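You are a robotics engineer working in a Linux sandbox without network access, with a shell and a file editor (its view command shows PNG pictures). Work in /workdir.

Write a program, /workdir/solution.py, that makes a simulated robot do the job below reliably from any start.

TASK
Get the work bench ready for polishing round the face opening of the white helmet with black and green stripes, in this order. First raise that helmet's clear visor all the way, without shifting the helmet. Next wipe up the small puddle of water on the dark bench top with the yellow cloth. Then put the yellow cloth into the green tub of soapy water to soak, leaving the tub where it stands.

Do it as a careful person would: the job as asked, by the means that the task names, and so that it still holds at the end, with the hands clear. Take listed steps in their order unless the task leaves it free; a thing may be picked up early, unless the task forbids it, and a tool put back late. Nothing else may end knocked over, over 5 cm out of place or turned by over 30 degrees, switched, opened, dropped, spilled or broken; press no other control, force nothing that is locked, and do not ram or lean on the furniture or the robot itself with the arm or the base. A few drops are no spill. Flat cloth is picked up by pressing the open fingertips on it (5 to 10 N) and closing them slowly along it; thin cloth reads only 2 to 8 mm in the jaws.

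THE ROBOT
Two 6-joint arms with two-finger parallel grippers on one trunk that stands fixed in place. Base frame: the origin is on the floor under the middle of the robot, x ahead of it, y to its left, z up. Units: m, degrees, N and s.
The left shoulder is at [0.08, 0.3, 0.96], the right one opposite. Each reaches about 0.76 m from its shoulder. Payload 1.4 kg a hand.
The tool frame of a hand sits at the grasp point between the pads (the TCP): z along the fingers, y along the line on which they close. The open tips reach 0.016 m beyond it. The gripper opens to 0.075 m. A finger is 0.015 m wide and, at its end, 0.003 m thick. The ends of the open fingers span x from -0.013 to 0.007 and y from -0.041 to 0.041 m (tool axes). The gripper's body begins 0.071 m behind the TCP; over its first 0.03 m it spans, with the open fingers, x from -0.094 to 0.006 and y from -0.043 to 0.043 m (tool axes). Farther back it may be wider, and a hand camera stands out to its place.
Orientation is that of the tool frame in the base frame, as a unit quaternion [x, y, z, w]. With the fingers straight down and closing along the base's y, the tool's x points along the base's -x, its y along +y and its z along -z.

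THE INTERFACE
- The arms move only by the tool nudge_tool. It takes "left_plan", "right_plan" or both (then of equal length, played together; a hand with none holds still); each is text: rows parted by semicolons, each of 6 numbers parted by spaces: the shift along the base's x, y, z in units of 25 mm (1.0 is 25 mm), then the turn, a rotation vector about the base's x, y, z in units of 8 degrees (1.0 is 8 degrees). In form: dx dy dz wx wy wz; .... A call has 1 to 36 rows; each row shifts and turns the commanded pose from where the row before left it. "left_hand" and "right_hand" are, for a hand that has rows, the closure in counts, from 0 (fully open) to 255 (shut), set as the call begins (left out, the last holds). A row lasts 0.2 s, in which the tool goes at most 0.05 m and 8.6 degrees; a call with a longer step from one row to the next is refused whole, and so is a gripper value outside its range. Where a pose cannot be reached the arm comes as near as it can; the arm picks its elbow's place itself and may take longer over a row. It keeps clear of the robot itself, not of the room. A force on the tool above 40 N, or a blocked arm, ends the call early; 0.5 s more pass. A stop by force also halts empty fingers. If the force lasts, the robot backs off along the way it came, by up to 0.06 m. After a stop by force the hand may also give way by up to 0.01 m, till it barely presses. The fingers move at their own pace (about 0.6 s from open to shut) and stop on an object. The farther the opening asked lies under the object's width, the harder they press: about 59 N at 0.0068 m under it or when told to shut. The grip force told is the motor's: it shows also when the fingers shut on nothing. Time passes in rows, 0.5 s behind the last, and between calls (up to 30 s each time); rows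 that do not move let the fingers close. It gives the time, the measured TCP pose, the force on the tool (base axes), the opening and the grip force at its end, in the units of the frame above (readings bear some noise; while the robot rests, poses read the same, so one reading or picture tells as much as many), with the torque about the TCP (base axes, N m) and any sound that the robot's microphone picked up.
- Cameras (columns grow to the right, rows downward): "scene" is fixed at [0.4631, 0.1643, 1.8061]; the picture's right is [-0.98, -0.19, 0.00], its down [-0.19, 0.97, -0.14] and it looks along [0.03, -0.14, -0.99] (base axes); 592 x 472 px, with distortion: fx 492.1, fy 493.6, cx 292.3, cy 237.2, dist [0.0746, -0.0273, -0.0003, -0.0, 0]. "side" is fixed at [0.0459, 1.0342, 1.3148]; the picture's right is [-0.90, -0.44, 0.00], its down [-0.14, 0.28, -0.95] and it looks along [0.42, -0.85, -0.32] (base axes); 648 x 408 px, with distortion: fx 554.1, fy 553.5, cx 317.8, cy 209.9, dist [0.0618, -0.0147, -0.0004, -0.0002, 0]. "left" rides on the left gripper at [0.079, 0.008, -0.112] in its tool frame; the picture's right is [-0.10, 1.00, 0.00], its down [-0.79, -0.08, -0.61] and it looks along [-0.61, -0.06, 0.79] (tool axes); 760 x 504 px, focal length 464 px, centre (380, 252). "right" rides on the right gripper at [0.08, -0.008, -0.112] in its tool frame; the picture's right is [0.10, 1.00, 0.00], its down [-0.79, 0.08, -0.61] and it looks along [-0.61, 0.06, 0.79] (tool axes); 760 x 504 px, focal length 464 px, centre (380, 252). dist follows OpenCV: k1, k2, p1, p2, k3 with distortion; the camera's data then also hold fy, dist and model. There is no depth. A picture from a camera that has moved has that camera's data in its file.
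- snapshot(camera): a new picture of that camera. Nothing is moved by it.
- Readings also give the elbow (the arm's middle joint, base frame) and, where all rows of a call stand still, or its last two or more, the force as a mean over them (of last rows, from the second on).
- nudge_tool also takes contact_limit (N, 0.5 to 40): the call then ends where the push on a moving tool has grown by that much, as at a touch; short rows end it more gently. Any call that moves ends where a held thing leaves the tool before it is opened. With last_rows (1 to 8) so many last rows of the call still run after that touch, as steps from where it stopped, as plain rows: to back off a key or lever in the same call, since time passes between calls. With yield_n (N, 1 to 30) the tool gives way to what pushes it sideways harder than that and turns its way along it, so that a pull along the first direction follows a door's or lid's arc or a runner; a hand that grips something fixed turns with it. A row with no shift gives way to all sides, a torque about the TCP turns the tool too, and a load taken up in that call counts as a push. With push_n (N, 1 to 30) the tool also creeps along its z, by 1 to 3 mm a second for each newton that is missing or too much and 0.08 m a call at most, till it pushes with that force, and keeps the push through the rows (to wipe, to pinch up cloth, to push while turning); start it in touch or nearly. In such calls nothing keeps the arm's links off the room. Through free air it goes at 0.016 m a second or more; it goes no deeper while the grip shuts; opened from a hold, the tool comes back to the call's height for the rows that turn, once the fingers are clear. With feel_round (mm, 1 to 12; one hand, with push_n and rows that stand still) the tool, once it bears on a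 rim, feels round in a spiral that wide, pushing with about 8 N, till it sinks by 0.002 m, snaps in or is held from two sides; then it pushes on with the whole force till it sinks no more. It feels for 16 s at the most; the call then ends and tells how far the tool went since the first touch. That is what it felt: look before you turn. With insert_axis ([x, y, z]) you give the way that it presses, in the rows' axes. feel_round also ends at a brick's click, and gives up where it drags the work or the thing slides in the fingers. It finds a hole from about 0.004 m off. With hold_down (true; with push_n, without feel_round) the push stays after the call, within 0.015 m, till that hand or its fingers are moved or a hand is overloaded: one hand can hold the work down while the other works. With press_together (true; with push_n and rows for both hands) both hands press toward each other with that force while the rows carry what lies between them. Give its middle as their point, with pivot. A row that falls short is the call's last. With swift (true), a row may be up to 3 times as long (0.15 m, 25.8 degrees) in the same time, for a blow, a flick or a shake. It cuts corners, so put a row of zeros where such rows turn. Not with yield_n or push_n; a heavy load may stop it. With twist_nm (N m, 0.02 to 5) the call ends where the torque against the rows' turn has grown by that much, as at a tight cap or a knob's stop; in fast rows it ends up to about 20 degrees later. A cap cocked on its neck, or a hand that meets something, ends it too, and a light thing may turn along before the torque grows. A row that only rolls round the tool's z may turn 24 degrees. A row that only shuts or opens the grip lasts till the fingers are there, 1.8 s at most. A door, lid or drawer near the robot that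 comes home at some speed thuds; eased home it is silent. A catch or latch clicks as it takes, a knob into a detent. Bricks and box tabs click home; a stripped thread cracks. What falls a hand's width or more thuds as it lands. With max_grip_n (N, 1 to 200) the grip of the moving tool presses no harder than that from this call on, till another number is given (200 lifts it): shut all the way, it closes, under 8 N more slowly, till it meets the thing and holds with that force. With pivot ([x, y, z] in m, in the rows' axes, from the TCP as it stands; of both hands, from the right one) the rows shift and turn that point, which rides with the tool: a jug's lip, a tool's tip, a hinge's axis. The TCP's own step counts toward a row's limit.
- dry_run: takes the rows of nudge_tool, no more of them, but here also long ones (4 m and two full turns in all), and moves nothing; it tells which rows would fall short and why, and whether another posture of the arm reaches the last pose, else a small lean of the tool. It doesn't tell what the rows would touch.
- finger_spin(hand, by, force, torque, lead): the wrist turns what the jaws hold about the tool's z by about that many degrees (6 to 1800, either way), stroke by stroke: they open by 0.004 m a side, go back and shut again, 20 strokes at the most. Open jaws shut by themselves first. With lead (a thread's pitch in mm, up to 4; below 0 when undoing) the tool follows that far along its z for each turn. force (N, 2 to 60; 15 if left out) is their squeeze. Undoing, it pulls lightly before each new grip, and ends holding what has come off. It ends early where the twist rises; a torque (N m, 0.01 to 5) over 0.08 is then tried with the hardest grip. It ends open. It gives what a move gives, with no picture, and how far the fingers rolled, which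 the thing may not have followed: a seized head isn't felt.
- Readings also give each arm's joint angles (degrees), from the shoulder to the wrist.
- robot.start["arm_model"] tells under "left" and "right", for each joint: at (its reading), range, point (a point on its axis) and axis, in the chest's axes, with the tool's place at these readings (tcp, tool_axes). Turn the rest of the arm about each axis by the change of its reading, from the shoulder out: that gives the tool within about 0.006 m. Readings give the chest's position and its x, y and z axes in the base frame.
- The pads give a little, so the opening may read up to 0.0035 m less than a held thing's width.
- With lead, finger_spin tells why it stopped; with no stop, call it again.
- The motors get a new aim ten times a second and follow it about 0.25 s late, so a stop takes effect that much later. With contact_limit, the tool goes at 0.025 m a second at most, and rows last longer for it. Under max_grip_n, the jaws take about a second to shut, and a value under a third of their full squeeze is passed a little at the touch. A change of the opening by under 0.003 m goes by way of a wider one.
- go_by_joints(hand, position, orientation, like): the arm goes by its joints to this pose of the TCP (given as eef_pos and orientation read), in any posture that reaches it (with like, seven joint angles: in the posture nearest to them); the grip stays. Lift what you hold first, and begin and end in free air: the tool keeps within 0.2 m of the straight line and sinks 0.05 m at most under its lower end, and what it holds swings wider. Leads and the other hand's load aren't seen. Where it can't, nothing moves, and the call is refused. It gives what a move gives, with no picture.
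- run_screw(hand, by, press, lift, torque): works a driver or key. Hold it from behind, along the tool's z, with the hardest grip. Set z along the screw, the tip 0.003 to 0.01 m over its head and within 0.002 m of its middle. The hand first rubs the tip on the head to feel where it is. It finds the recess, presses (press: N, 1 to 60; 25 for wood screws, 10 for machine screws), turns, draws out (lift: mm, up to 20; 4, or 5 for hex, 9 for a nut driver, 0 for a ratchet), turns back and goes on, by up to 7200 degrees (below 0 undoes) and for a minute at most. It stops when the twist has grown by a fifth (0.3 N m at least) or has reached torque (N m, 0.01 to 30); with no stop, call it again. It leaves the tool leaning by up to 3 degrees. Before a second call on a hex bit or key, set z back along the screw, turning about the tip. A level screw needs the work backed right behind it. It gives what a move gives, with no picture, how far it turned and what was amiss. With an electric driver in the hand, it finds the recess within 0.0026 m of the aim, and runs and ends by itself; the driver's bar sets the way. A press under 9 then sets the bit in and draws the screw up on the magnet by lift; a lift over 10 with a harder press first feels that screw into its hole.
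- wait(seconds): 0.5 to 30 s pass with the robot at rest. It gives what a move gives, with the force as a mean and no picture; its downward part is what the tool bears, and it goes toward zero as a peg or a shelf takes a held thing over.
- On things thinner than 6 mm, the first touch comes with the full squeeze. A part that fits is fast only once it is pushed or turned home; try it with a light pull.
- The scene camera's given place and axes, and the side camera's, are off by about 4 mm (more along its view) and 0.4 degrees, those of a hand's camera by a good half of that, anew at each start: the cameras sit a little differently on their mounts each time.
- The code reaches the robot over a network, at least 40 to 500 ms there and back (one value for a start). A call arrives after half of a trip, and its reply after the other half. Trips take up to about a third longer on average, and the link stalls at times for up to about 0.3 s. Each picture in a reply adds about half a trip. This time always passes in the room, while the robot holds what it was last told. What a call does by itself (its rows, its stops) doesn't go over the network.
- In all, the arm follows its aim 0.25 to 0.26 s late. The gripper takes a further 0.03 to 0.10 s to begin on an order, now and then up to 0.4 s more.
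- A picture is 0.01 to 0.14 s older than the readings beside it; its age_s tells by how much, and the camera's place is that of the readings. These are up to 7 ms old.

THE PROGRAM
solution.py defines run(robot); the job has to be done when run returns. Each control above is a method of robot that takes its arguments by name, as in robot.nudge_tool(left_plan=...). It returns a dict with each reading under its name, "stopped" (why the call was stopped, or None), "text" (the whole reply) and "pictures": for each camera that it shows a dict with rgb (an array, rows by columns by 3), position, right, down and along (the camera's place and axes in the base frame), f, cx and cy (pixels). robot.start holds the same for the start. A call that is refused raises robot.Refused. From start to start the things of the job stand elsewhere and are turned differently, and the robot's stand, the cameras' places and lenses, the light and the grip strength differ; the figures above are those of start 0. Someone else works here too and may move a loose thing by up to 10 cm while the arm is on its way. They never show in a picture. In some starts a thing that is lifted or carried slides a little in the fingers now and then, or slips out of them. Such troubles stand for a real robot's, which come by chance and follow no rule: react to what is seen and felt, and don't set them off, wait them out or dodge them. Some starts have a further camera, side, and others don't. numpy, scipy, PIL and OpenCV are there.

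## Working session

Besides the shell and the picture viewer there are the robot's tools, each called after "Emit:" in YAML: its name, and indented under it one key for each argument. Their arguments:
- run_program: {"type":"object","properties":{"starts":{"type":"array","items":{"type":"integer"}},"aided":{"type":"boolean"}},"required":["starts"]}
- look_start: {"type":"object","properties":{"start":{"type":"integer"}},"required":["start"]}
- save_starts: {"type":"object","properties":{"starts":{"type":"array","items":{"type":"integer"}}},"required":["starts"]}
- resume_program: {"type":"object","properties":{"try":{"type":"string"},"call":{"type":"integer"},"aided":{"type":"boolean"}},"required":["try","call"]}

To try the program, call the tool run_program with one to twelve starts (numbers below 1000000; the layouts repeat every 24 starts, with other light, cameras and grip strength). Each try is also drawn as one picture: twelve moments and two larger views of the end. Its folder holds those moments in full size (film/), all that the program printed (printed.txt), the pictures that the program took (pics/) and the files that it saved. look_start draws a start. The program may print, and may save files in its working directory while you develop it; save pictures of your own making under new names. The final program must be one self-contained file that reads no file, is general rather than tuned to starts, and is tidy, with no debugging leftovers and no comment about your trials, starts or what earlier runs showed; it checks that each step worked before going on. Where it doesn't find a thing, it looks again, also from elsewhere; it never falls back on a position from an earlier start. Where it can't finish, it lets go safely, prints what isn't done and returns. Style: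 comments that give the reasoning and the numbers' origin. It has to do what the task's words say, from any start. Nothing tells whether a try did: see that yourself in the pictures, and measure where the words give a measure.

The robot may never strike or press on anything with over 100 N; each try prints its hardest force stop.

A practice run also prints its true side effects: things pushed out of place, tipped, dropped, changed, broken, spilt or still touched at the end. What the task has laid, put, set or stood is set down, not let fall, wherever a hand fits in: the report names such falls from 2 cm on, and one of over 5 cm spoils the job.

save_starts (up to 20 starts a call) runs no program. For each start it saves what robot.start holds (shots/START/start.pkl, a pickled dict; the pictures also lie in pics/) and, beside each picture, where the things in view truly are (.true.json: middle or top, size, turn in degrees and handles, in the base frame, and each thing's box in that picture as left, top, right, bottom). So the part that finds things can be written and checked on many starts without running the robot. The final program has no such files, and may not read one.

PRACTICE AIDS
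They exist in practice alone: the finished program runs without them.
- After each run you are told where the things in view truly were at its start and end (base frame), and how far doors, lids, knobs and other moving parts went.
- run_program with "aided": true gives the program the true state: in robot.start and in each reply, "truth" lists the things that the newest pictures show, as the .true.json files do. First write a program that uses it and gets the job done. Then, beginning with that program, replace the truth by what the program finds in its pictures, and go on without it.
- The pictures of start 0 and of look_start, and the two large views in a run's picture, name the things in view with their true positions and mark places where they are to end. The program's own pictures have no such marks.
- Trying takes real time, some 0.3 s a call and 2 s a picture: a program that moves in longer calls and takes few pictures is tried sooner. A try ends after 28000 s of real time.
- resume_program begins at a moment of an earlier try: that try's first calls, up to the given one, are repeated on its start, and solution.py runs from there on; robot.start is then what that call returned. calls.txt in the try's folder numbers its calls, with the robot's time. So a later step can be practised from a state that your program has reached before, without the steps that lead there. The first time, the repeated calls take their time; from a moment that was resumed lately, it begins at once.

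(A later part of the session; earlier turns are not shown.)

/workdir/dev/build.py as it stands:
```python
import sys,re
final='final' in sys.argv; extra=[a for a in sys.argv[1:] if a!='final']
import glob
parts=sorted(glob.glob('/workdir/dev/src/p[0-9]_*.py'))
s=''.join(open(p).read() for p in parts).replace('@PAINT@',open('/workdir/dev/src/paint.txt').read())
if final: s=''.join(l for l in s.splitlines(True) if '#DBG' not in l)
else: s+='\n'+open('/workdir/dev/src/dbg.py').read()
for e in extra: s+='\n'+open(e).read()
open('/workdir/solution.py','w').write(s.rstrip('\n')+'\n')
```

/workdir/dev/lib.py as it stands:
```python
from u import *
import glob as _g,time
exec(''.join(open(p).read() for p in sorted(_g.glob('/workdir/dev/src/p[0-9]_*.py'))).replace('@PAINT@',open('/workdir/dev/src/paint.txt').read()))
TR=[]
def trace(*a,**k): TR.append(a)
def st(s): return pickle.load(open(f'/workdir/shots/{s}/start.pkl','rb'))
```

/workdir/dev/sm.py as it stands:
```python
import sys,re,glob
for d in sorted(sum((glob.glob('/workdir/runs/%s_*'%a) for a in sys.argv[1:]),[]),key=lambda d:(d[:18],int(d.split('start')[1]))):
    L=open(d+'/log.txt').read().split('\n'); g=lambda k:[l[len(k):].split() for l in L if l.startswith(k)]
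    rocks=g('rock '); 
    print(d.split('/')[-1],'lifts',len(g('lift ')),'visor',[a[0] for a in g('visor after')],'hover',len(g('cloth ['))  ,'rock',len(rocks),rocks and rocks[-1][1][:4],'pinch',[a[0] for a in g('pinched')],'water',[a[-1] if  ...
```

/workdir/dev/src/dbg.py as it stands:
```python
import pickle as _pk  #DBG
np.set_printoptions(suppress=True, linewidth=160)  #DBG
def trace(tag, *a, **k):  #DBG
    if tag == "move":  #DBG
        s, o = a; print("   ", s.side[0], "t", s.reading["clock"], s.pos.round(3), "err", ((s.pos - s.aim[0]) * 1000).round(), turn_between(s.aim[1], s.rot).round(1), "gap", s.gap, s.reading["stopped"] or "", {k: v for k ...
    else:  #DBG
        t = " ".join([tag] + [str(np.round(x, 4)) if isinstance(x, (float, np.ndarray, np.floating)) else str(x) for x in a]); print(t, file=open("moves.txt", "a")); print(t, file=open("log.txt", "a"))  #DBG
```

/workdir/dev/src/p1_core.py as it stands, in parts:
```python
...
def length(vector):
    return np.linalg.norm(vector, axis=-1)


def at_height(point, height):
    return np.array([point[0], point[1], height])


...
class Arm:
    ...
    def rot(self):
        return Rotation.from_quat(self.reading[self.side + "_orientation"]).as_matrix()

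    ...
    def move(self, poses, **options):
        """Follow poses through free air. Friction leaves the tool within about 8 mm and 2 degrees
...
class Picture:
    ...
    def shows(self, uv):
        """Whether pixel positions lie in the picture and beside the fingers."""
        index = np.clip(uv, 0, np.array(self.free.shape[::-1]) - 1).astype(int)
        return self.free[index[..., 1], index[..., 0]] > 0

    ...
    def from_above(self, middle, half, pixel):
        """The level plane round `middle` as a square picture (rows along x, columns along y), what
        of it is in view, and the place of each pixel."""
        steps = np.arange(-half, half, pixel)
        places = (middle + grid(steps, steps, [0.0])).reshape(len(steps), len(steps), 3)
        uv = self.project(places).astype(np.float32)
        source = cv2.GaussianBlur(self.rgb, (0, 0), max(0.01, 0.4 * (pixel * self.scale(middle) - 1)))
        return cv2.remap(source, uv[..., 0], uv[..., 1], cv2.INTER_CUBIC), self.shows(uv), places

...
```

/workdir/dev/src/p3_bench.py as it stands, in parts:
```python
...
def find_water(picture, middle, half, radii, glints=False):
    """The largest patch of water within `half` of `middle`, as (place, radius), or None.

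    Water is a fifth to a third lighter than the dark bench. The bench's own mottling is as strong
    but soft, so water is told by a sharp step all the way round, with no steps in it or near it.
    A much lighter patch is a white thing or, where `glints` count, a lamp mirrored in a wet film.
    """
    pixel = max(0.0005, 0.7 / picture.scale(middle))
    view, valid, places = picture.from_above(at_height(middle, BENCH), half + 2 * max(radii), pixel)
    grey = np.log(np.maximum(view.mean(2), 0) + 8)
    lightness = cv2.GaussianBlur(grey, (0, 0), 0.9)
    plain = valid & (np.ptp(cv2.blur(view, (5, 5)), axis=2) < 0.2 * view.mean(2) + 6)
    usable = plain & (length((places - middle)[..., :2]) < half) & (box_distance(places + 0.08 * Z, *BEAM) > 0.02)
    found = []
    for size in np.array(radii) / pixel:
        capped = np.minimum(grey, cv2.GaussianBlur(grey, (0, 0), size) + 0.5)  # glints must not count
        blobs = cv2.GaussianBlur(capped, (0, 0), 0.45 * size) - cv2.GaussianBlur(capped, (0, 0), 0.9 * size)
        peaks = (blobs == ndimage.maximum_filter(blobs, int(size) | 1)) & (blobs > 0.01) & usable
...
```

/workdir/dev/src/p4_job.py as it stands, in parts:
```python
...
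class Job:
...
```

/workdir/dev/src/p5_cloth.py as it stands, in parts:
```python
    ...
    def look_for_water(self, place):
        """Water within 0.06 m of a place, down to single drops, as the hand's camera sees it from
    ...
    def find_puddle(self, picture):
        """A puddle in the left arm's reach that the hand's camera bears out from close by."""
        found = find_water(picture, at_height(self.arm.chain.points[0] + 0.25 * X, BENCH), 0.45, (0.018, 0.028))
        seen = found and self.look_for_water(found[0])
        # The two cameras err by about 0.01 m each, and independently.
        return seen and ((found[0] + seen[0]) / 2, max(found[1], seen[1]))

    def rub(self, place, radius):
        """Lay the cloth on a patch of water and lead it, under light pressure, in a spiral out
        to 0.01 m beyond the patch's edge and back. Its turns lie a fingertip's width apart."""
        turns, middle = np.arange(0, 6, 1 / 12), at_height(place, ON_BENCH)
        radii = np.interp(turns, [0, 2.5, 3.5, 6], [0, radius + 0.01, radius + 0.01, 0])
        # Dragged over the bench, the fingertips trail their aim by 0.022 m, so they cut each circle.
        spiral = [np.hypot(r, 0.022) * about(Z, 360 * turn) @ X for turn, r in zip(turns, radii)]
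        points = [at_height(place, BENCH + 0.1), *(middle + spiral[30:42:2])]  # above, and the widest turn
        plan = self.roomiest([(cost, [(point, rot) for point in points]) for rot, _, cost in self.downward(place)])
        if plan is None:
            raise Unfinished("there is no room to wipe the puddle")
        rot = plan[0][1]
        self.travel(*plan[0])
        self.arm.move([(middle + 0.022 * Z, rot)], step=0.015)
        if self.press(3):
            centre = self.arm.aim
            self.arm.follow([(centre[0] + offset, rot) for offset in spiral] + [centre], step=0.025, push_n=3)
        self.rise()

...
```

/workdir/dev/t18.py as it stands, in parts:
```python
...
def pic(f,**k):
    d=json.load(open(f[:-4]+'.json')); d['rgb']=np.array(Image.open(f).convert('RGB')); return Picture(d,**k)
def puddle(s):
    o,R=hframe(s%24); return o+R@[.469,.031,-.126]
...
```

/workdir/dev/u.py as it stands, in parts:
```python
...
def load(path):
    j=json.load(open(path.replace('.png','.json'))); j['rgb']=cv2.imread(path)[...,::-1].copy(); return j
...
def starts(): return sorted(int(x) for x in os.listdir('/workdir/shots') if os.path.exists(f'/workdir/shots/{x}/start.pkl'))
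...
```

View /workdir/dev/z.png

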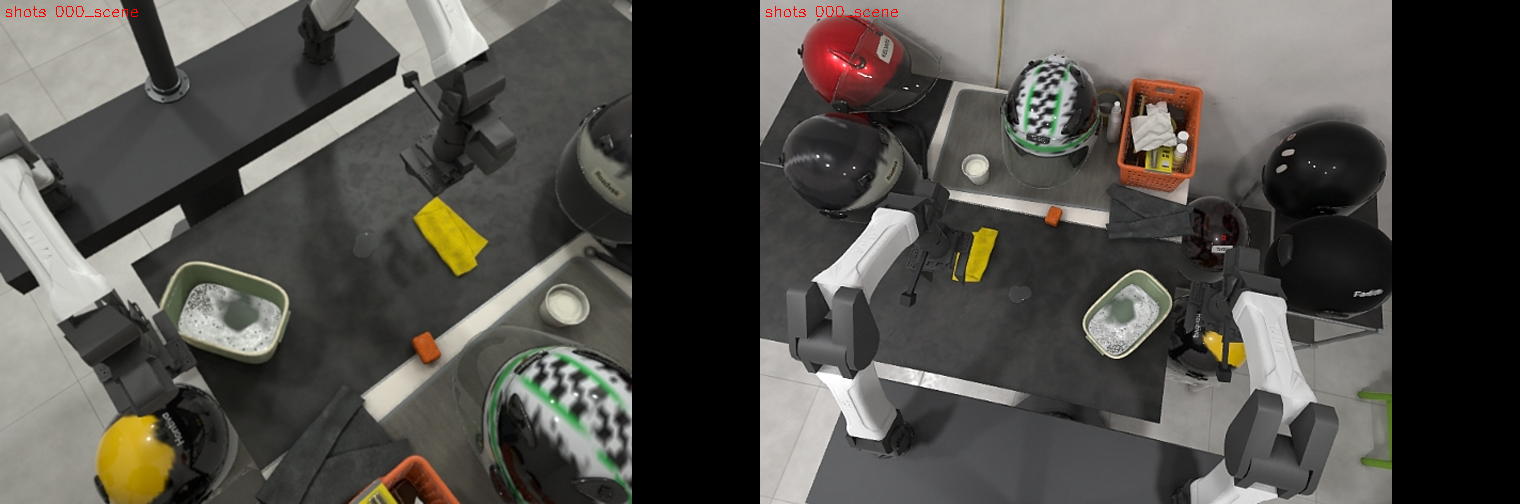

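```bash
cd /workdir/dev; python - <<'EOF'
p='src/p5_cloth.py'; s=open(p).read()
old=s[s.index("        seen = found and self.look_for_water(found[0])"):s.index("    def rub(")]
new='''        seen = found and self.look_for_water(found[0])
        if seen is None:
            return None
        # The two cameras err by about 0.01 m each, and independently. Looking toward a lamp, the
        # hand's sees only a glint on the puddle, which bears it out but does not mark its middle.
        return ((found[0] + seen[0]) / 2 if seen[1] > 0.7 * found[1] else found[0]), max(found[1], seen[1])

'''
s=s.replace(old,new)
s=s.replace('''        self.arm.move([(middle + 0.022 * Z, rot)], step=0.015)
''','''        # The push creeps along the fingers, by 0.045 m with the arm's give, so leaning ones start back.
        self.arm.move([(middle + 0.022 * Z - 0.045 * at_height(rot[:, 2], 0), rot)], step=0.015)
''')
open(p,'w').write(s)
EOF
cat > x3.py <<'EOF'
_init = Job.__init__
def _noside(self, robot):
    _init(self, robot); self.fixed_cameras = ["scene"]
Job.__init__ = _noside
EOF
python build.py x3.py
```

```text
(no output)
```

Emit:
run_program:
  starts: [5003,35,34,27,66,38,77777,654321]
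  aided: true

```text
start 5003: the program ran to its end; ended at 212 s after 97 calls; force stops 0; side effects: none; picture: runs/021_start5003/film.png
truly, at the start (base frame, m): white helmet visor middle [0.794, 0.165, 0.887], turned to 19.8 degrees (shut 0.0, open 75.0); yellow polishing cloth middle [0.513, 0.293, 0.753]; green tub middle [0.423, -0.157, 0.814], turned 127.0 degrees; grey helmet visor middle [0.638, 0.543, 0.86], turned to -0.0 degrees (shut 0.0, open 75.0); orange applicator sponge middle [0.662, 0.108, 0.762]; paper cup middle [0.747, 0.349, 0.781], turned -68.0 degrees; grey buffing cloth middle [0.717, -0.154, 0.759]; chin strap ring middle [0.701, 0.495, 0.755], turned -90.0 degrees; black and yellow helmet middle [0.478, -0.409, 0.483], turned 180.0 degrees; grey helmet middle [0.638, 0.629, 0.879], turned 0.0 degrees; matt black helmet middle [0.67, -0.627, 0.764], turned 0.0 degrees; black and yellow helmet visor middle [0.478, -0.315, 0.453], turned to -0.0 degrees (shut 0.0, open 75.0)
truly, at the end (base frame, m): white helmet visor middle [0.849, 0.162, 0.971], turned to 74.9 degrees (shut 0.0, open 75.0); yellow polishing cloth middle [0.421, -0.176, 0.781]; green tub middle [0.423, -0.157, 0.814], turned 127.0 degrees; grey helmet visor middle [0.638, 0.543, 0.86], turned to -0.0 degrees (shut 0.0, open 75.0); grey helmet middle [0.638, 0.629, 0.879], turned 0.0 degrees
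truly, parts that move: white helmet visor turns from 0 (shut) to 75 (open) degrees: 19.8 at the start, 19.8 to 74.9 on the way, 74.9 at the end; grey helmet visor turns from 0 (shut) to 75 (open) degrees: -0 at the start, -0 to -0 on the way, -0 at the end; black and yellow helmet visor turns from 0 (shut) to 75 (open) degrees: -0 at the start, -0 to -0 on the way, -0 at the end; white helmet left vent slider slides from 0 (shut) to 9 (open) mm: -0 at the start, -0 to -0 on the way, 0 at the end; spray button slides from 0 (shut) to 5 (open) mm: -0 at the start, -0 to -0 on the way, -0 at the end
All done.

start 35: the program ran to its end; ended at 203 s after 96 calls; force stops 0; side effects: none; picture: runs/021_start35/film.png
truly, at the start (base frame, m): white helmet visor middle [0.794, 0.165, 0.887], turned to 19.8 degrees (shut 0.0, open 75.0); yellow polishing cloth middle [0.513, 0.293, 0.753]; green tub middle [0.423, -0.157, 0.814], turned 127.0 degrees; grey helmet visor middle [0.638, 0.543, 0.86], turned to -0.0 degrees (shut 0.0, open 75.0); orange applicator sponge middle [0.662, 0.108, 0.762]; paper cup middle [0.747, 0.349, 0.781], turned -68.0 degrees; grey buffing cloth middle [0.717, -0.154, 0.759]; chin strap ring middle [0.701, 0.495, 0.755], turned -90.0 degrees; grey helmet middle [0.638, 0.629, 0.879], turned 0.0 degrees; black and yellow helmet middle [0.478, -0.409, 0.483], turned 180.0 degrees; matt black helmet middle [0.67, -0.627, 0.764], turned 0.0 degrees; black and yellow helmet visor middle [0.478, -0.315, 0.453], turned to -0.0 degrees (shut 0.0, open 75.0)
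truly, at the end (base frame, m): white helmet visor middle [0.849, 0.162, 0.971], turned to 75.0 degrees (shut 0.0, open 75.0); yellow polishing cloth middle [0.422, -0.167, 0.776]; green tub middle [0.423, -0.157, 0.814], turned 127.0 degrees; grey helmet visor middle [0.638, 0.543, 0.86], turned to -0.0 degrees (shut 0.0, open 75.0); grey helmet right vent slider middle [0.584, 0.731, 0.957], slid to -0.0 (shut 0.0, open 0.009); grey helmet middle [0.638, 0.629, 0.879], turned 0.0 degrees
truly, parts that move: white helmet visor turns from 0 (shut) to 75 (open) degrees: 19.8 at the start, 19.8 to 75 on the way, 75 at the end; grey helmet visor turns from 0 (shut) to 75 (open) degrees: -0 at the start, -0 to -0 on the way, -0 at the end; black and yellow helmet visor turns from 0 (shut) to 75 (open) degrees: -0 at the start, -0 to -0 on the way, -0 at the end; white helmet right vent slider slides from 0 (shut) to 9 (open) mm: -0 at the start, -0 to -0 on the way, 0 at the end; white helmet left vent slider slides from 0 (shut) to 9 (open) mm: -0 at the start, -0 to -0 on the way, -0 at the end; spray button slides from 0 (shut) to 5 (open) mm: -0 at the start, -0 to -0 on the way, -0 at the end; grey helmet right vent slider slides from 0 (shut) to 9 (open) mm: -0 at the start, -0 to -0 on the way, -0 at the end
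All done.

start 34: the program ran to its end; ended at 201 s after 110 calls; force stops 0; side effects: none; picture: runs/021_start34/film.png
truly, at the start (base frame, m): white helmet visor middle [0.744, 0.115, 0.887], turned to 19.8 degrees (shut 0.0, open 75.0); yellow polishing cloth middle [0.463, 0.243, 0.753]; green tub middle [0.422, -0.054, 0.814], turned -73.0 degrees; grey helmet visor middle [0.588, 0.493, 0.86], turned to -0.0 degrees (shut 0.0, open 75.0); grey buffing cloth middle [0.667, -0.204, 0.759]; paper cup middle [0.697, 0.299, 0.781], turned -68.0 degrees; chin strap ring middle [0.651, 0.445, 0.755], turned -90.0 degrees; orange applicator sponge middle [0.612, 0.058, 0.762]; grey helmet middle [0.588, 0.579, 0.879], turned 0.0 degrees; yellow glue pack middle [0.781, -0.192, 0.881], turned -88.0 degrees; grey helmet right vent slider middle [0.534, 0.681, 0.957], slid to -0.0 (shut 0.0, open 0.009); yellow oil bottle cap middle [0.809, -0.244, 0.883], turned -90.0 degrees; yellow oil bottle middle [0.809, -0.243, 0.821], turned -90.0 degrees; black and yellow helmet middle [0.428, -0.459, 0.483], turned 180.0 degrees; cotton swab middle [0.793, -0.142, 0.789], turned -92.0 degrees; black and yellow helmet visor middle [0.428, -0.365, 0.453], turned to -0.0 degrees (shut 0.0, open 75.0)
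truly, at the end (base frame, m): white helmet visor middle [0.799, 0.112, 0.971], turned to 75.0 degrees (shut 0.0, open 75.0); yellow polishing cloth middle [0.439, -0.053, 0.774]; green tub middle [0.422, -0.054, 0.814], turned -73.0 degrees; grey helmet visor middle [0.588, 0.493, 0.86], turned to -0.0 degrees (shut 0.0, open 75.0); grey helmet middle [0.588, 0.579, 0.879], turned 0.0 degrees; grey helmet right vent slider middle [0.534, 0.681, 0.957], slid to -0.0 (shut 0.0, open 0.009); chin strap ring middle [0.651, 0.445, 0.755], turned -90.0 degrees; grey helmet left vent slider middle [0.642, 0.681, 0.957], slid to -0.0 (shut 0.0, open 0.009)
truly, parts that move: white helmet visor turns from 0 (shut) to 75 (open) degrees: 19.8 at the start, 19.8 to 75 on the way, 75 at the end; grey helmet visor turns from 0 (shut) to 75 (open) degrees: -0 at the start, -0 to -0 on the way, -0 at the end; grey helmet right vent slider slides from 0 (shut) to 9 (open) mm: -0 at the start, -0 to -0 on the way, -0 at the end; black and yellow helmet visor turns from 0 (shut) to 75 (open) degrees: -0 at the start, -0 to -0 on the way, -0 at the end; white helmet right vent slider slides from 0 (shut) to 9 (open) mm: -0 at the start, -0 to -0 on the way, 0 at the end; white helmet left vent slider slides from 0 (shut) to 9 (open) mm: -0 at the start, -0 to -0 on the way, -0 at the end; spray button slides from 0 (shut) to 5 (open) mm: -0 at the start, -0 to -0 on the way, -0 at the end; grey helmet left vent slider slides from 0 (shut) to 9 (open) mm: -0 at the start, -0 to -0 on the way, -0 at the end
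All done.

start 27: the program ran to its end; ended at 186 s after 106 calls; force stops 0; side effects: none; picture: runs/021_start27/film.png
truly, at the start (base frame, m): white helmet visor middle [0.794, 0.115, 0.887], turned to 19.8 degrees (shut 0.0, open 75.0); yellow polishing cloth middle [0.513, 0.243, 0.753]; green tub middle [0.439, -0.077, 0.814], turned -173.0 degrees; grey helmet visor middle [0.638, 0.493, 0.86], turned to -0.0 degrees (shut 0.0, open 75.0); grey buffing cloth middle [0.717, -0.204, 0.759]; chin strap ring middle [0.701, 0.445, 0.755], turned -90.0 degrees; paper cup middle [0.747, 0.299, 0.781], turned -68.0 degrees; orange applicator sponge middle [0.662, 0.058, 0.762]; grey helmet middle [0.638, 0.579, 0.879], turned 0.0 degrees; black and yellow helmet middle [0.478, -0.459, 0.483], turned 180.0 degrees; yellow glue pack middle [0.831, -0.192, 0.881], turned -88.0 degrees; black and yellow helmet visor middle [0.478, -0.365, 0.453], turned to -0.0 degrees (shut 0.0, open 75.0)
truly, at the end (base frame, m): white helmet visor middle [0.849, 0.112, 0.971], turned to 75.0 degrees (shut 0.0, open 75.0); yellow polishing cloth middle [0.435, -0.066, 0.773]; green tub middle [0.439, -0.077, 0.814], turned -173.0 degrees; grey helmet visor middle [0.638, 0.493, 0.86], turned to -0.0 degrees (shut 0.0, open 75.0); grey helmet middle [0.638, 0.579, 0.879], turned 0.0 degrees
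truly, parts that move: white helmet visor turns from 0 (shut) to 75 (open) degrees: 19.8 at the start, 19.8 to 75 on the way, 75 at the end; grey helmet visor turns from 0 (shut) to 75 (open) degrees: -0 at the start, -0 to -0 on the way, -0 at the end; black and yellow helmet visor turns from 0 (shut) to 75 (open) degrees: -0 at the start, -0 to -0 on the way, -0 at the end; grey helmet right vent slider slides from 0 (shut) to 9 (open) mm: -0 at the start, -0 to -0 on the way, -0 at the end; white helmet left vent slider slides from 0 (shut) to 9 (open) mm: -0 at the start, -0 to -0 on the way, -0 at the end; spray button slides from 0 (shut) to 5 (open) mm: -0 at the start, -0 to -0 on the way, -0 at the end
solution.py:585: RuntimeWarning: divide by zero encountered in divide
  tint = (np.minimum(red, green) - blue) / grey  # 0.1 to 0.2 on the tub, 0 on grey, 1 on yellow
solution.py:588: RuntimeWarning: invalid value encountered in divide
  ridge = 1 - cv2.morphologyEx(grey, cv2.MORPH_OPEN, np.ones((7, 7), np.uint8)) / grey
All done.

start 66: the program ran to its end; ended at 231 s after 105 calls; force stops 0; side effects: none; picture: runs/021_start66/film.png
truly, at the start (base frame, m): white helmet visor middle [0.515, 0.678, 0.887], turned to 19.8 degrees (shut 0.0, open 75.0); yellow polishing cloth middle [0.227, 0.57, 0.753]; green tub middle [0.448, 0.25, 0.814], turned 82.0 degrees; grey helmet visor middle [0.138, 0.835, 0.86], turned to -0.0 degrees (shut 0.0, open 75.0); paper cup middle [0.353, 0.775, 0.781], turned -23.0 degrees; tissue scrap middle [0.341, 0.824, 0.754]; orange applicator sponge middle [0.462, 0.544, 0.762]; grey helmet middle [0.077, 0.896, 0.879], turned 45.0 degrees; grey work mat middle [0.543, 0.766, 0.751]; white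 helmet middle [0.596, 0.751, 0.881], turned -47.0 degrees
truly, at the end (base frame, m): white helmet visor middle [0.557, 0.716, 0.971], turned to 75.0 degrees (shut 0.0, open 75.0); yellow polishing cloth middle [0.466, 0.242, 0.777]; green tub middle [0.448, 0.25, 0.814], turned 82.0 degrees; orange applicator sponge middle [0.462, 0.544, 0.762]; paper cup middle [0.353, 0.775, 0.781], turned -23.0 degrees
truly, parts that move: white helmet visor turns from 0 (shut) to 75 (open) degrees: 19.8 at the start, 19.8 to 75 on the way, 75 at the end; grey helmet visor turns from 0 (shut) to 75 (open) degrees: -0 at the start, -0 to -0 on the way, -0 at the end; white helmet right vent slider slides from 0 (shut) to 9 (open) mm: -0 at the start, -0 to -0 on the way, -0 at the end; white helmet left vent slider slides from 0 (shut) to 9 (open) mm: 0 at the start, 0 to 0 on the way, 0 at the end; black and yellow helmet visor turns from 0 (shut) to 75 (open) degrees: -0 at the start, -0 to -0 on the way, -0 at the end
All done.

start 38: the program ran to its end; ended at 163 s after 99 calls; force stops 0; side effects: none; picture: runs/021_start38/film.png
truly, at the start (base frame, m): white helmet visor middle [0.794, 0.165, 0.887], turned to 19.8 degrees (shut 0.0, open 75.0); yellow polishing cloth middle [0.513, 0.293, 0.753]; green tub middle [0.484, -0.085, 0.814], turned -135.0 degrees; grey helmet visor middle [0.638, 0.543, 0.86], turned to -0.0 degrees (shut 0.0, open 75.0); orange applicator sponge middle [0.662, 0.108, 0.762]; paper cup middle [0.747, 0.349, 0.781], turned -68.0 degrees; grey buffing cloth middle [0.717, -0.154, 0.759]; chin strap ring middle [0.701, 0.495, 0.755], turned -90.0 degrees; black and yellow helmet middle [0.478, -0.409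, 0.483], turned 180.0 degrees; grey helmet middle [0.638, 0.629, 0.879], turned 0.0 degrees; matt black helmet middle [0.67, -0.627, 0.764], turned 0.0 degrees; black and yellow helmet visor middle [0.478, -0.315, 0.453], turned to -0.0 degrees (shut 0.0, open 75.0)
truly, at the end (base frame, m): white helmet visor middle [0.85, 0.162, 0.971], turned to 75.0 degrees (shut 0.0, open 75.0); yellow polishing cloth middle [0.498, -0.084, 0.775]; green tub middle [0.484, -0.085, 0.814], turned -135.0 degrees; grey helmet visor middle [0.638, 0.543, 0.86], turned to -0.0 degrees (shut 0.0, open 75.0); grey helmet middle [0.638, 0.629, 0.879], turned 0.0 degrees
truly, parts that move: white helmet visor turns from 0 (shut) to 75 (open) degrees: 19.8 at the start, 19.8 to 75 on the way, 75 at the end; grey helmet visor turns from 0 (shut) to 75 (open) degrees: -0 at the start, -0 to -0 on the way, -0 at the end; black and yellow helmet visor turns from 0 (shut) to 75 (open) degrees: -0 at the start, -0 to -0 on the way, -0 at the end; white helmet left vent slider slides from 0 (shut) to 9 (open) mm: -0 at the start, -0 to -0 on the way, 0 at the end; spray button slides from 0 (shut) to 5 (open) mm: -0 at the start, -0 to -0 on the way, -0 at the end
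All done.

start 77777: the program ran to its end; ended at 289 s after 127 calls; force stops 0; side effects: none; picture: runs/021_start77777/film.png
truly, at the start (base frame, m): white helmet visor middle [0.794, 0.165, 0.887], turned to 19.8 degrees (shut 0.0, open 75.0); yellow polishing cloth middle [0.513, 0.293, 0.753]; green tub middle [0.41, -0.127, 0.814], turned 55.0 degrees; grey helmet visor middle [0.638, 0.543, 0.86], turned to -0.0 degrees (shut 0.0, open 75.0); orange applicator sponge middle [0.662, 0.108, 0.762]; paper cup middle [0.747, 0.349, 0.781], turned -68.0 degrees; grey buffing cloth middle [0.717, -0.154, 0.759]; chin strap ring middle [0.701, 0.495, 0.755], turned -90.0 degrees; black and yellow helmet middle [0.478, -0.409, 0.483], turned 180.0 degrees; grey helmet middle [0.638, 0.629, 0.879], turned 0.0 degrees; matt black helmet middle [0.67, -0.627, 0.764], turned 0.0 degrees; black and yellow helmet visor middle [0.478, -0.315, 0.453], turned to -0.0 degrees (shut 0.0, open 75.0)
truly, at the end (base frame, m): white helmet visor middle [0.849, 0.162, 0.971], turned to 75.0 degrees (shut 0.0, open 75.0); yellow polishing cloth middle [0.427, -0.126, 0.773]; green tub middle [0.41, -0.127, 0.814], turned 55.0 degrees; grey helmet visor middle [0.638, 0.543, 0.86], turned to -0.0 degrees (shut 0.0, open 75.0); grey helmet middle [0.638, 0.629, 0.879], turned 0.0 degrees
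truly, parts that move: white helmet visor turns from 0 (shut) to 75 (open) degrees: 19.8 at the start, 19.8 to 75 on the way, 75 at the end; grey helmet visor turns from 0 (shut) to 75 (open) degrees: -0 at the start, -0 to -0 on the way, -0 at the end; black and yellow helmet visor turns from 0 (shut) to 75 (open) degrees: -0 at the start, -0 to -0 on the way, -0 at the end; white helmet right vent slider slides from 0 (shut) to 9 (open) mm: -0 at the start, -0 to -0 on the way, -0 at the end; spray button slides from 0 (shut) to 5 (open) mm: -0 at the start, -0 to -0 on the way, -0 at the end; white helmet left vent slider slides from 0 (shut) to 9 (open) mm: -0 at the start, -0 to -0 on the way, -0 at the end
All done.

start 654321: the program ran to its end; ended at 160 s after 96 calls; force stops 0; side effects: none; picture: runs/021_start654321/film.png
truly, at the start (base frame, m): white helmet visor middle [0.794, 0.165, 0.887], turned to 19.8 degrees (shut 0.0, open 75.0); yellow polishing cloth middle [0.513, 0.293, 0.753]; green tub middle [0.457, -0.13, 0.814], turned -179.0 degrees; grey helmet visor middle [0.638, 0.543, 0.86], turned to -0.0 degrees (shut 0.0, open 75.0); orange applicator sponge middle [0.662, 0.108, 0.762]; paper cup middle [0.747, 0.349, 0.781], turned -68.0 degrees; grey buffing cloth middle [0.717, -0.154, 0.759]; chin strap ring middle [0.701, 0.495, 0.755], turned -90.0 degrees; black and yellow helmet middle [0.478, -0.409, 0.483], turned 180.0 degrees; grey helmet middle [0.638, 0.629, 0.879], turned 0.0 degrees; matt black helmet middle [0.67, -0.627, 0.764], turned 0.0 degrees; black and yellow helmet visor middle [0.478, -0.315, 0.453], turned to -0.0 degrees (shut 0.0, open 75.0)
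truly, at the end (base frame, m): white helmet visor middle [0.85, 0.162, 0.971], turned to 74.9 degrees (shut 0.0, open 75.0); yellow polishing cloth middle [0.457, -0.134, 0.773]; green tub middle [0.457, -0.13, 0.814], turned -179.0 degrees; grey helmet visor middle [0.638, 0.543, 0.86], turned to -0.0 degrees (shut 0.0, open 75.0); grey helmet middle [0.638, 0.629, 0.879], turned 0.0 degrees
truly, parts that move: white helmet visor turns from 0 (shut) to 75 (open) degrees: 19.8 at the start, 19.8 to 74.9 on the way, 74.9 at the end; grey helmet visor turns from 0 (shut) to 75 (open) degrees: -0 at the start, -0 to -0 on the way, -0 at the end; black and yellow helmet visor turns from 0 (shut) to 75 (open) degrees: -0 at the start, -0 to -0 on the way, -0 at the end; white helmet right vent slider slides from 0 (shut) to 9 (open) mm: -0 at the start, -0 to -0 on the way, -0 at the end; white helmet left vent slider slides from 0 (shut) to 9 (open) mm: -0 at the start, -0 to -0 on the way, -0 at the end; spray button slides from 0 (shut) to 5 (open) mm: -0 at the start, -0 to -0 on the way, -0 at the end
All done.
```

```bash
cd /workdir/dev; python sm.py 021; python insp.py 021
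```

```text
021_start27 lifts 16 visor ['76.5'] hover 1 rock 4 2.21 pinch ['0.0031'] water ['0.0245', '-'] tub ['0.0', '0.19', '0.84', '0.83', '0.76', '0.66', '0.85'] stray []
021_start34 lifts 16 visor ['76.3'] hover 1 rock 2 -2.5 pinch ['0.0062'] water ['0.0259', '0.0053', '-'] tub ['0.86', '0.86', '0.78', '0.72', '0.86'] stray []
021_start35 lifts 14 visor ['76.4'] hover 1 rock 3 -0.0 pinch ['0.0032'] water ['0.0248', '-'] tub ['0.80', '0.80', '0.69', '0.64', '0.85'] stray []
021_start38 lifts 15 visor ['76.2'] hover 1 rock 2 -1.7 pinch ['0.0039'] water ['0.0251', '-'] tub ['0.90', '0.90', '0.58', '0.71', '0.90'] stray []
021_start66 lifts 14 visor ['76.0'] hover 1 rock 3 -3.6 pinch ['0.0033'] water ['-', '-', '0.0205', '-'] tub ['0.90', '0.90', '0.75', '0.71', '0.89'] stray []
021_start5003 lifts 13 visor ['76.3'] hover 1 rock 2 -0.1 pinch ['0.0034'] water ['0.0256', '-'] tub ['0.77', '0.77', '0.71', '0.69', '0.82'] stray []
021_start77777 lifts 16 visor ['75.9'] hover 1 rock 3 -4.1 pinch ['0.003'] water ['0.025', '0.005', '0.004', '-'] tub ['0.88', '0.89', '0.62', '0.65', '0.90'] stray []
021_start654321 lifts 15 visor ['76.2'] hover 1 rock 2 -2.2 pinch ['0.0031'] water ['0.0256', '-'] tub ['0.81', '0.81', '0.73', '0.55', '0.81'] stray []
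```

View /workdir/dev/z.png

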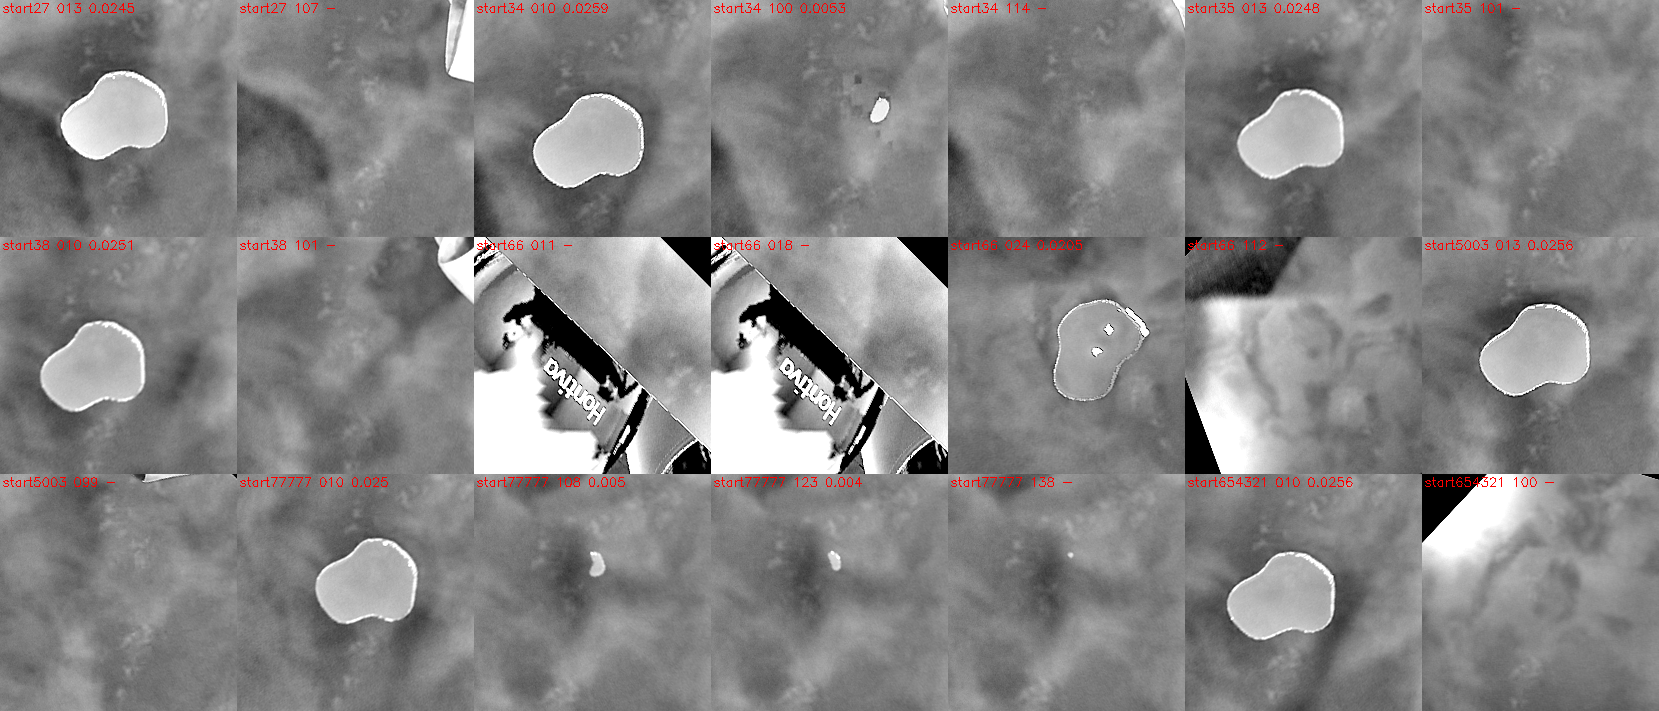

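```bash
cd /workdir/runs/021_start77777; grep -E "^(water \[|survey|pressed)" log.txt; grep -n "pinched" -A75 moves.txt | grep -E "push_n|roomiest|water \[" | cut -c1-130; cd ../021_start66; grep -E "water|^picture" log.txt | head -50 | cut -c1-80 | grep -vE "water\? 0\."
```

```text
water [0.4328 0.1481 0.75  ] [0.4278 0.1556 0.75  ] 0.025
survey [  0.9006   0.16     0.8804 178.0124   0.       0.       0.    ] [ 0.4125 -0.1275  0.878 ] [0.5143 0.2956 0.758 ] [0.4303 0.1518 0.75  ] 0.026
pressed [0.5296 0.3027 0.7678]
pressed [0.4344 0.151  0.7688]
pressed [0.4301 0.1527 0.771 ]
water [0.4303 0.1518 0.75  ] [0.4162 0.1545 0.75  ] 0.005
pressed [0.4166 0.1548 0.7702]
water [0.4303 0.1518 0.75  ] [0.4123 0.1546 0.75  ] 0.004
pressed [0.4125 0.1555 0.7703]
water [0.4303 0.1518 0.75  ]
160-roomiest 0.04 0.0001 [ 10.8473  35.2035 110.1091  34.6812  89.9998  94.0411]
165-    l t 108.7 [0.435 0.151 0.771] err [  4.  -0. -19.] [-0.1 -1.   0.3] gap 0.003  {'push_n': 3} 
166-    l t 110.3 [0.434 0.151 0.769] err [  4.  -1. -21.] [-0.4 -1.   0.2] gap 0.003  {'push_n': 3} 
168-    l t 118.6 [0.451 0.125 0.767] err [ 21. -27. -23.] [-1.3  3.  -1.2] gap 0.003  {'push_n': 3} 
169-    l t 126.8 [0.443 0.14  0.768] err [ 13. -12. -22.] [-0.6  1.2 -0.4] gap 0.003  {'push_n': 3} 
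170-    l t 128.1 [0.441 0.141 0.769] err [ 11. -11. -21.] [-2.5 -1.8 -0.1] gap 0.003  {'push_n': 3} 
173-roomiest 0.04 0.0 [ 10.8473  35.2035 110.1091  34.6812  89.9998  94.0411]
178-    l t 139.8 [0.43  0.153 0.771] err [ -0.   1. -19.] [ 0.2 -0.2  0. ] gap 0.003  {'push_n': 3} 
179-    l t 141.5 [0.43  0.153 0.771] err [ -0.   1. -19.] [ 0.1 -0.1  0. ] gap 0.003  {'push_n': 3} 
181-    l t 149.8 [0.452 0.125 0.769] err [ 22. -27. -21.] [-1.2  2.6 -1.1] gap 0.003  {'push_n': 3} 
182-    l t 158.0 [0.441 0.14  0.769] err [ 11. -12. -21.] [-0.5  1.4 -0.5] gap 0.003  {'push_n': 3} 
183-    l t 159.2 [0.439 0.142 0.77 ] err [  9. -10. -20.] [-2.6 -1.5 -0.2] gap 0.003  {'push_n': 3} 
186-roomiest 0.04 0.0001 [ 26.6198  10.4382 120.2523  49.3055  89.9983 109.8118]
195-water [0.4303 0.1518 0.75  ] [0.4162 0.1545 0.75  ] 0.005
196-roomiest 0.04 0.0 [ 11.9387  33.8826 112.4866  33.6264  90.      94.7266]
201-    l t 175.6 [0.417 0.155 0.77 ] err [  0.   1. -20.] [-0.3 -0.3 -0.1] gap 0.003  {'push_n': 3} 
202-    l t 177.2 [0.417 0.155 0.77 ] err [  0.   0. -20.] [-0.4 -0.4 -0.1] gap 0.003  {'push_n': 3} 
204-    l t 185.6 [0.427 0.134 0.768] err [ 11. -21. -22.] [-1.4  3.3 -1.3] gap 0.003  {'push_n': 3} 
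205-    l t 193.8 [0.428 0.142 0.768] err [ 12. -13. -22.] [-1.1  1.3 -0.6] gap 0.003  {'push_n': 3} 
206-    l t 195.1 [0.426 0.143 0.769] err [ 10. -11. -21.] [-3.1 -1.8 -0.3] gap 0.003  {'push_n': 3} 
209-roomiest 0.04 0.0001 [ 26.6198  10.4382 120.2523  49.3055  89.9983 109.8118]
217-water [0.4303 0.1518 0.75  ] [0.4123 0.1546 0.75  ] 0.004
218-roomiest 0.04 0.0 [ 12.0535  33.2867 113.5532  33.1558  90.      94.6326]
223-    l t 211.4 [0.413 0.156 0.771] err [  0.   1. -19.] [ 0.1 -0.2 -0.1] gap 0.003  {'push_n': 3} 
224-    l t 213.1 [0.412 0.156 0.77 ] err [  0.   1. -20.] [-0.  -0.2 -0.1] gap 0.003  {'push_n': 3} 
226-    l t 221.5 [0.427 0.133 0.768] err [ 15. -22. -22.] [-1.2  2.6 -1.2] gap 0.003  {'push_n': 3} 
227-    l t 229.7 [0.422 0.142 0.768] err [ 10. -13. -22.] [-0.9  1.7 -0.7] gap 0.003  {'push_n': 3} 
228-    l t 230.9 [0.42  0.143 0.769] err [  8. -12. -21.] [-2.9 -1.2 -0.4] gap 0.003  {'push_n': 3} 
231-roomiest 0.04 0.0001 [ 26.6198  10.4382 120.2523  49.3055  89.9983 109.8118]
picture scene [0.1917 0.6252 0.9767] [('white', 19.8), ('yello', [0.227, 0.57, 0
picture scene [0.1917 0.6252 0.9767] [('white', 19.8), ('yello', [0.227, 0.57, 0
picture scene [0.1917 0.6252 0.9767] [('white', 19.8), ('yello', [0.227, 0.57, 0
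picture scene [0.1917 0.6252 0.9767] [('white', 19.8), ('yello', [0.227, 0.57, 0
  water? 1.2043 [0.526  0.0826 0.75  ] 0.0156 0.136 0.2322 0.1029
  water? 1.054 [0.2634 0.4071 0.75  ] 0.0286 0.0913 0.1291 0.0767
picture left [0.4247 0.0245 0.8688] [('white', 19.8), ('yello', [0.227, 0.57, 0.
water [0.526  0.0826 0.75  ]
picture left [0.3263 0.3474 1.0058] [('white', 19.8), ('yello', [0.227, 0.57, 0.
picture scene [0.3263 0.3474 1.0058] [('white', 19.8), ('yello', [0.227, 0.57, 0
  water? 1.1915 [0.5261 0.0827 0.75  ] 0.0156 0.1389 0.2302 0.1066
  water? 2.0793 [0.6656 0.2225 0.75  ] 0.0109 0.3465 0.4475 0.1567
picture left [0.4253 0.0226 0.868 ] [('white', 19.8), ('yello', [0.227, 0.57, 0.
water [0.5261 0.0827 0.75  ]
picture left [0.2804 0.1456 1.0045] [('white', 19.8), ('yello', [0.227, 0.57, 0.
picture scene [0.2804 0.1456 1.0045] [('white', 19.8), ('yello', [0.227, 0.57, 0
  water? 1.9504 [0.2758 0.4081 0.75  ] 0.0252 0.1202 0.1479 0.0516
  water? 1.1884 [0.5263 0.0825 0.75  ] 0.0158 0.146 0.2274 0.1129
  water? 1.158 [0.2648 0.4087 0.75  ] 0.0277 0.1247 0.1595 0.0977
picture left [0.3032 0.5217 0.8687] [('white', 19.8), ('yello', [0.227, 0.57, 0.
  water? 1.5928 [0.2502 0.4379 0.75  ] 0.002 0.1102 0.2194 0.0592
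  water? 18.3157 [0.2616 0.4314 0.75  ] 0.002 0.9023 0.9287 0.0393
  water? 11.3977 [0.2621 0.4509 0.75  ] 0.0022 0.8213 0.9628 0.0621
  water? 18.2045 [0.2734 0.4245 0.75  ] 0.0019 0.8696 0.9403 0.0378
  water? 2.0179 [0.2761 0.4172 0.75  ] 0.0205 0.1655 0.2556 0.072
  water? 1.5774 [0.2842 0.417  0.75  ] 0.0188 0.1208 0.2168 0.0666
  water? 1.253 [0.2683 0.4217 0.75  ] 0.0231 0.2081 0.2715 0.156
water [0.2758 0.4081 0.75  ] [0.2761 0.4172 0.75  ] 0.0205
picture left [0.3304 0.5431 0.9595] [('white', 19.8), ('yello', [0.227, 0.57, 0.
picture left [0.3875 0.5843 0.8521] [('white', 19.8), ('yello', [0.227, 0.57, 0.
picture left [0.457  0.625  0.8297] [('white', 19.9), ('yello', [0.227, 0.57, 0.
picture left [0.4559 0.6233 0.8317] [('white', 20.0), ('yello', [0.227, 0.57, 0.
picture left [0.4544 0.6225 0.835 ] [('white', 20.4), ('yello', [0.227, 0.57, 0.
picture left [0.4523 0.6219 0.8395] [('white', 21.3), ('yello', [0.227, 0.57, 0.
picture left [0.4509 0.6189 0.8627] [('white', 27.6), ('yello', [0.227, 0.57, 0.
picture left [0.4507 0.6193 0.8837] [('white', 33.6), ('yello', [0.227, 0.57, 0.
picture left [0.4529 0.6202 0.9064] [('white', 39.8), ('yello', [0.227, 0.57, 0.
picture left [0.4574 0.6251 0.9322] [('white', 47.8), ('yello', [0.227, 0.57, 0.
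picture left [0.4658 0.6328 0.9591] [('white', 55.7), ('yello', [0.227, 0.57, 0.
picture left [0.4754 0.6398 0.9823] [('white', 63.1), ('yello', [0.227, 0.57, 0.
picture left [0.4825 0.6474 0.9995] [('white', 68.8), ('yello', [0.227, 0.57, 0.
picture left [0.4869 0.6517 1.0124] [('white', 72.7), ('yello', [0.227, 0.57, 0.
picture left [0.4874 0.6536 1.0153] [('white', 73.8), ('yello', [0.227, 0.57, 0.
picture left [0.4895 0.6546 1.02  ] [('white', 75.0), ('yello', [0.227, 0.57, 0.
picture left [0.4292 0.6178 1.0194] [('white', 75.0), ('yello', [0.227, 0.57, 0.
picture left [0.2415 0.5584 0.8669] [('white', 75.0), ('yello', [0.227, 0.57, 0.
```

```bash
cd /workdir/dev; python - <<'EOF'
p='src/p1_core.py'; s=open(p).read()
s=s.replace("return cv2.remap(source, uv[..., 0], uv[..., 1], cv2.INTER_CUBIC), self.shows(uv), places","return cv2.remap(source, uv[..., 0], uv[..., 1], cv2.INTER_CUBIC).clip(0), self.shows(uv), places")
open(p,'w').write(s)
p='src/p3_bench.py'; s=open(p).read()
s=s.replace("grey = np.log(np.maximum(view.mean(2), 0) + 8)","grey = np.log(view.mean(2) + 8)")
open(p,'w').write(s)
EOF
cat > t19.py <<'EOF'
from t18 import *
items=[]
for d in sorted(glob.glob('/workdir/runs/01[1256]_*')+glob.glob('/workdir/runs/02*')):
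    s=int(d.split('start')[1])
    for f in sorted(glob.glob(d+'/pics/0[012]?_scene.png'))[4:]+sorted(glob.glob(d+'/pics/0[012]?_side.png'))[1:]: items.append((s,f))
for s in starts():
    items+=[(s,f'/workdir/shots/{s}/pics/000_{c}.png') for c in ('scene','side')]
rows=[]
for s,f in items:
    p=pic(f); pd=puddle(s); TR.clear(); find_water(p,np.array([.33,.3,.75]),.45,(.018,.028))
    for a in list(TR):
        v,ok,pl=p.from_above(a[2],.07,.002); d=length(pl-a[2]); g=np.log(v.mean(2)+8); ring=ok&(d>a[3]+.008)&(d<.07)
        q=np.percentile(g[ring],[10,20,50,80,90]); med=np.median(np.log(p.grey+8))
        rows.append((length(a[2]-pd)<.025,'side' in f,s,a[1],a[3],a[4],a[5],a[6],q[4]-q[0],q[3]-q[1],q[2]-med,q[2],f))
pickle.dump(rows,open('wrows.pkl','wb'))
EOF
time python t19.py; python - <<'EOF'
import pickle,numpy as np
np.set_printoptions(suppress=True,linewidth=170,precision=3)
R=pickle.load(open('/workdir/dev/wrows.pkl','rb')); A=np.array([r[:-1] for r in R],float)
print('true side s ratio r step med clut q10-90 q20-80 rel abs')
for side in (0,1):
    T=A[(A[:,0]==1)&(A[:,1]==side)&(A[:,4]>.02)]; print(side,len(T)); print(np.percentile(T[:,3:],[0,2,10,50,90,98,100],axis=0))
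F=A[(A[:,0]==0)&(A[:,6]<.42)&(A[:,3]>1.0)&(A[:,7]<.14)]; print(F[np.argsort(F[:,8])][:40,1:], len(F))
EOF
```

```text
true side s ratio r step med clut q10-90 q20-80 rel abs
0 169
[[ 0.771  0.02   0.084  0.115  0.047  0.174  0.119 -0.65   3.913]
 [ 0.847  0.021  0.087  0.123  0.05   0.184  0.128 -0.648  3.923]
 [ 1.19   0.023  0.112  0.147  0.054  0.219  0.139 -0.468  3.971]
 [ 2.388  0.026  0.177  0.23   0.064  0.329  0.229 -0.334  4.074]
 [ 2.963  0.026  0.222  0.284  0.078  0.544  0.377 -0.191  4.215]
 [ 3.306  0.028  0.246  0.316  0.101  0.643  0.542 -0.056  4.323]
 [ 3.427  0.032  0.298  0.339  0.107  0.67   0.563 -0.023  4.474]]
1 52
[[ 1.282  0.021  0.178  0.215  0.049  0.151  0.087 -0.85   3.879]
 [ 1.49   0.023  0.184  0.216  0.058  0.151  0.098 -0.845  3.885]
 [ 1.832  0.025  0.213  0.283  0.062  0.158  0.105 -0.808  3.891]
 [ 2.744  0.026  0.275  0.357  0.078  0.223  0.133 -0.649  4.049]
 [ 4.063  0.027  0.349  0.412  0.136  0.442  0.202 -0.41   4.307]
 [ 4.232  0.028  0.357  0.435  0.15   0.565  0.495 -0.304  4.317]
 [ 4.661  0.028  0.36   0.443  0.152  0.573  0.505 -0.302  4.317]]
[[     1.         8.         2.461      0.025      0.217      0.297      0.078      0.173      0.133     -0.423      4.311]
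 [     1.        10.         4.269      0.027      0.3        0.329      0.06       0.18       0.138     -0.752      4.019]
 [     1.         8.         2.442      0.025      0.21       0.3        0.076      0.18       0.138     -0.424      4.31 ]
 [     0.        42.         1.183      0.015      0.148      0.212      0.115      0.212      0.145      0.412      5.211]
 [     0.        42.         1.187      0.015      0.148      0.212      0.114      0.213      0.145      0.412      5.211]
 [     1.        13.         1.107      0.012      0.106      0.129      0.085      0.249      0.141     -0.985      4.025]
 [     0.        19.         2.133      0.023      0.22       0.348      0.093      0.349      0.294     -0.171      4.17 ]
 [     0.        19.         2.227      0.023      0.226      0.345      0.091      0.35       0.293     -0.16       4.18 ]
 [     1.         6.         1.077      0.013      0.103      0.126      0.086      0.359      0.19      -0.977      4.067]
 [     1.         8.         1.461      0.012      0.204      0.396      0.129      0.512      0.141     -0.418      4.315]
 [     1.         3.         1.023      0.012      0.088      0.142      0.076      0.534      0.422     -1.143      3.704]
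 [     0.         0.         1.525      0.013      0.173      0.249      0.103      0.646      0.291     -0.077      4.267]
 [     0.     77777.         1.616      0.028      0.185      0.259      0.104      0.71       0.473     -0.058      4.416]
 [     1.        14.         1.642      0.013      0.124      0.16       0.066      0.71       0.2       -0.182      4.332]
 [     1.    400010.         1.123      0.019      0.098      0.2        0.078      0.734      0.457      0.05       4.87 ]
 [     1.    400010.         1.072      0.019      0.097      0.202      0.08       0.735      0.456      0.042      4.862]
 [     0.     77777.         1.59       0.021      0.159      0.235      0.09       0.76       0.571     -0.052      4.422]
 [     1.    400010.         1.619      0.013      0.149      0.228      0.082      0.798      0.69      -0.574      4.246]
 [     0.        66.         1.25       0.016      0.147      0.231      0.108      0.982      0.878      0.061      4.597]
 [     0.        66.         1.275      0.016      0.145      0.232      0.104      0.986      0.891      0.094      4.598]
 [     0.        18.         1.281      0.016      0.155      0.248      0.111      0.99       0.919      0.52       5.005]
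 [     0.        66.         1.225      0.016      0.157      0.23       0.118      1.064      0.958      0.051      4.585]
 [     1.         7.         1.187      0.038      0.171      0.294      0.134      1.526      1.336     -0.071      4.54 ]] 23
real	1m4.985s
user	0m59.709s
sys	0m5.687s
```

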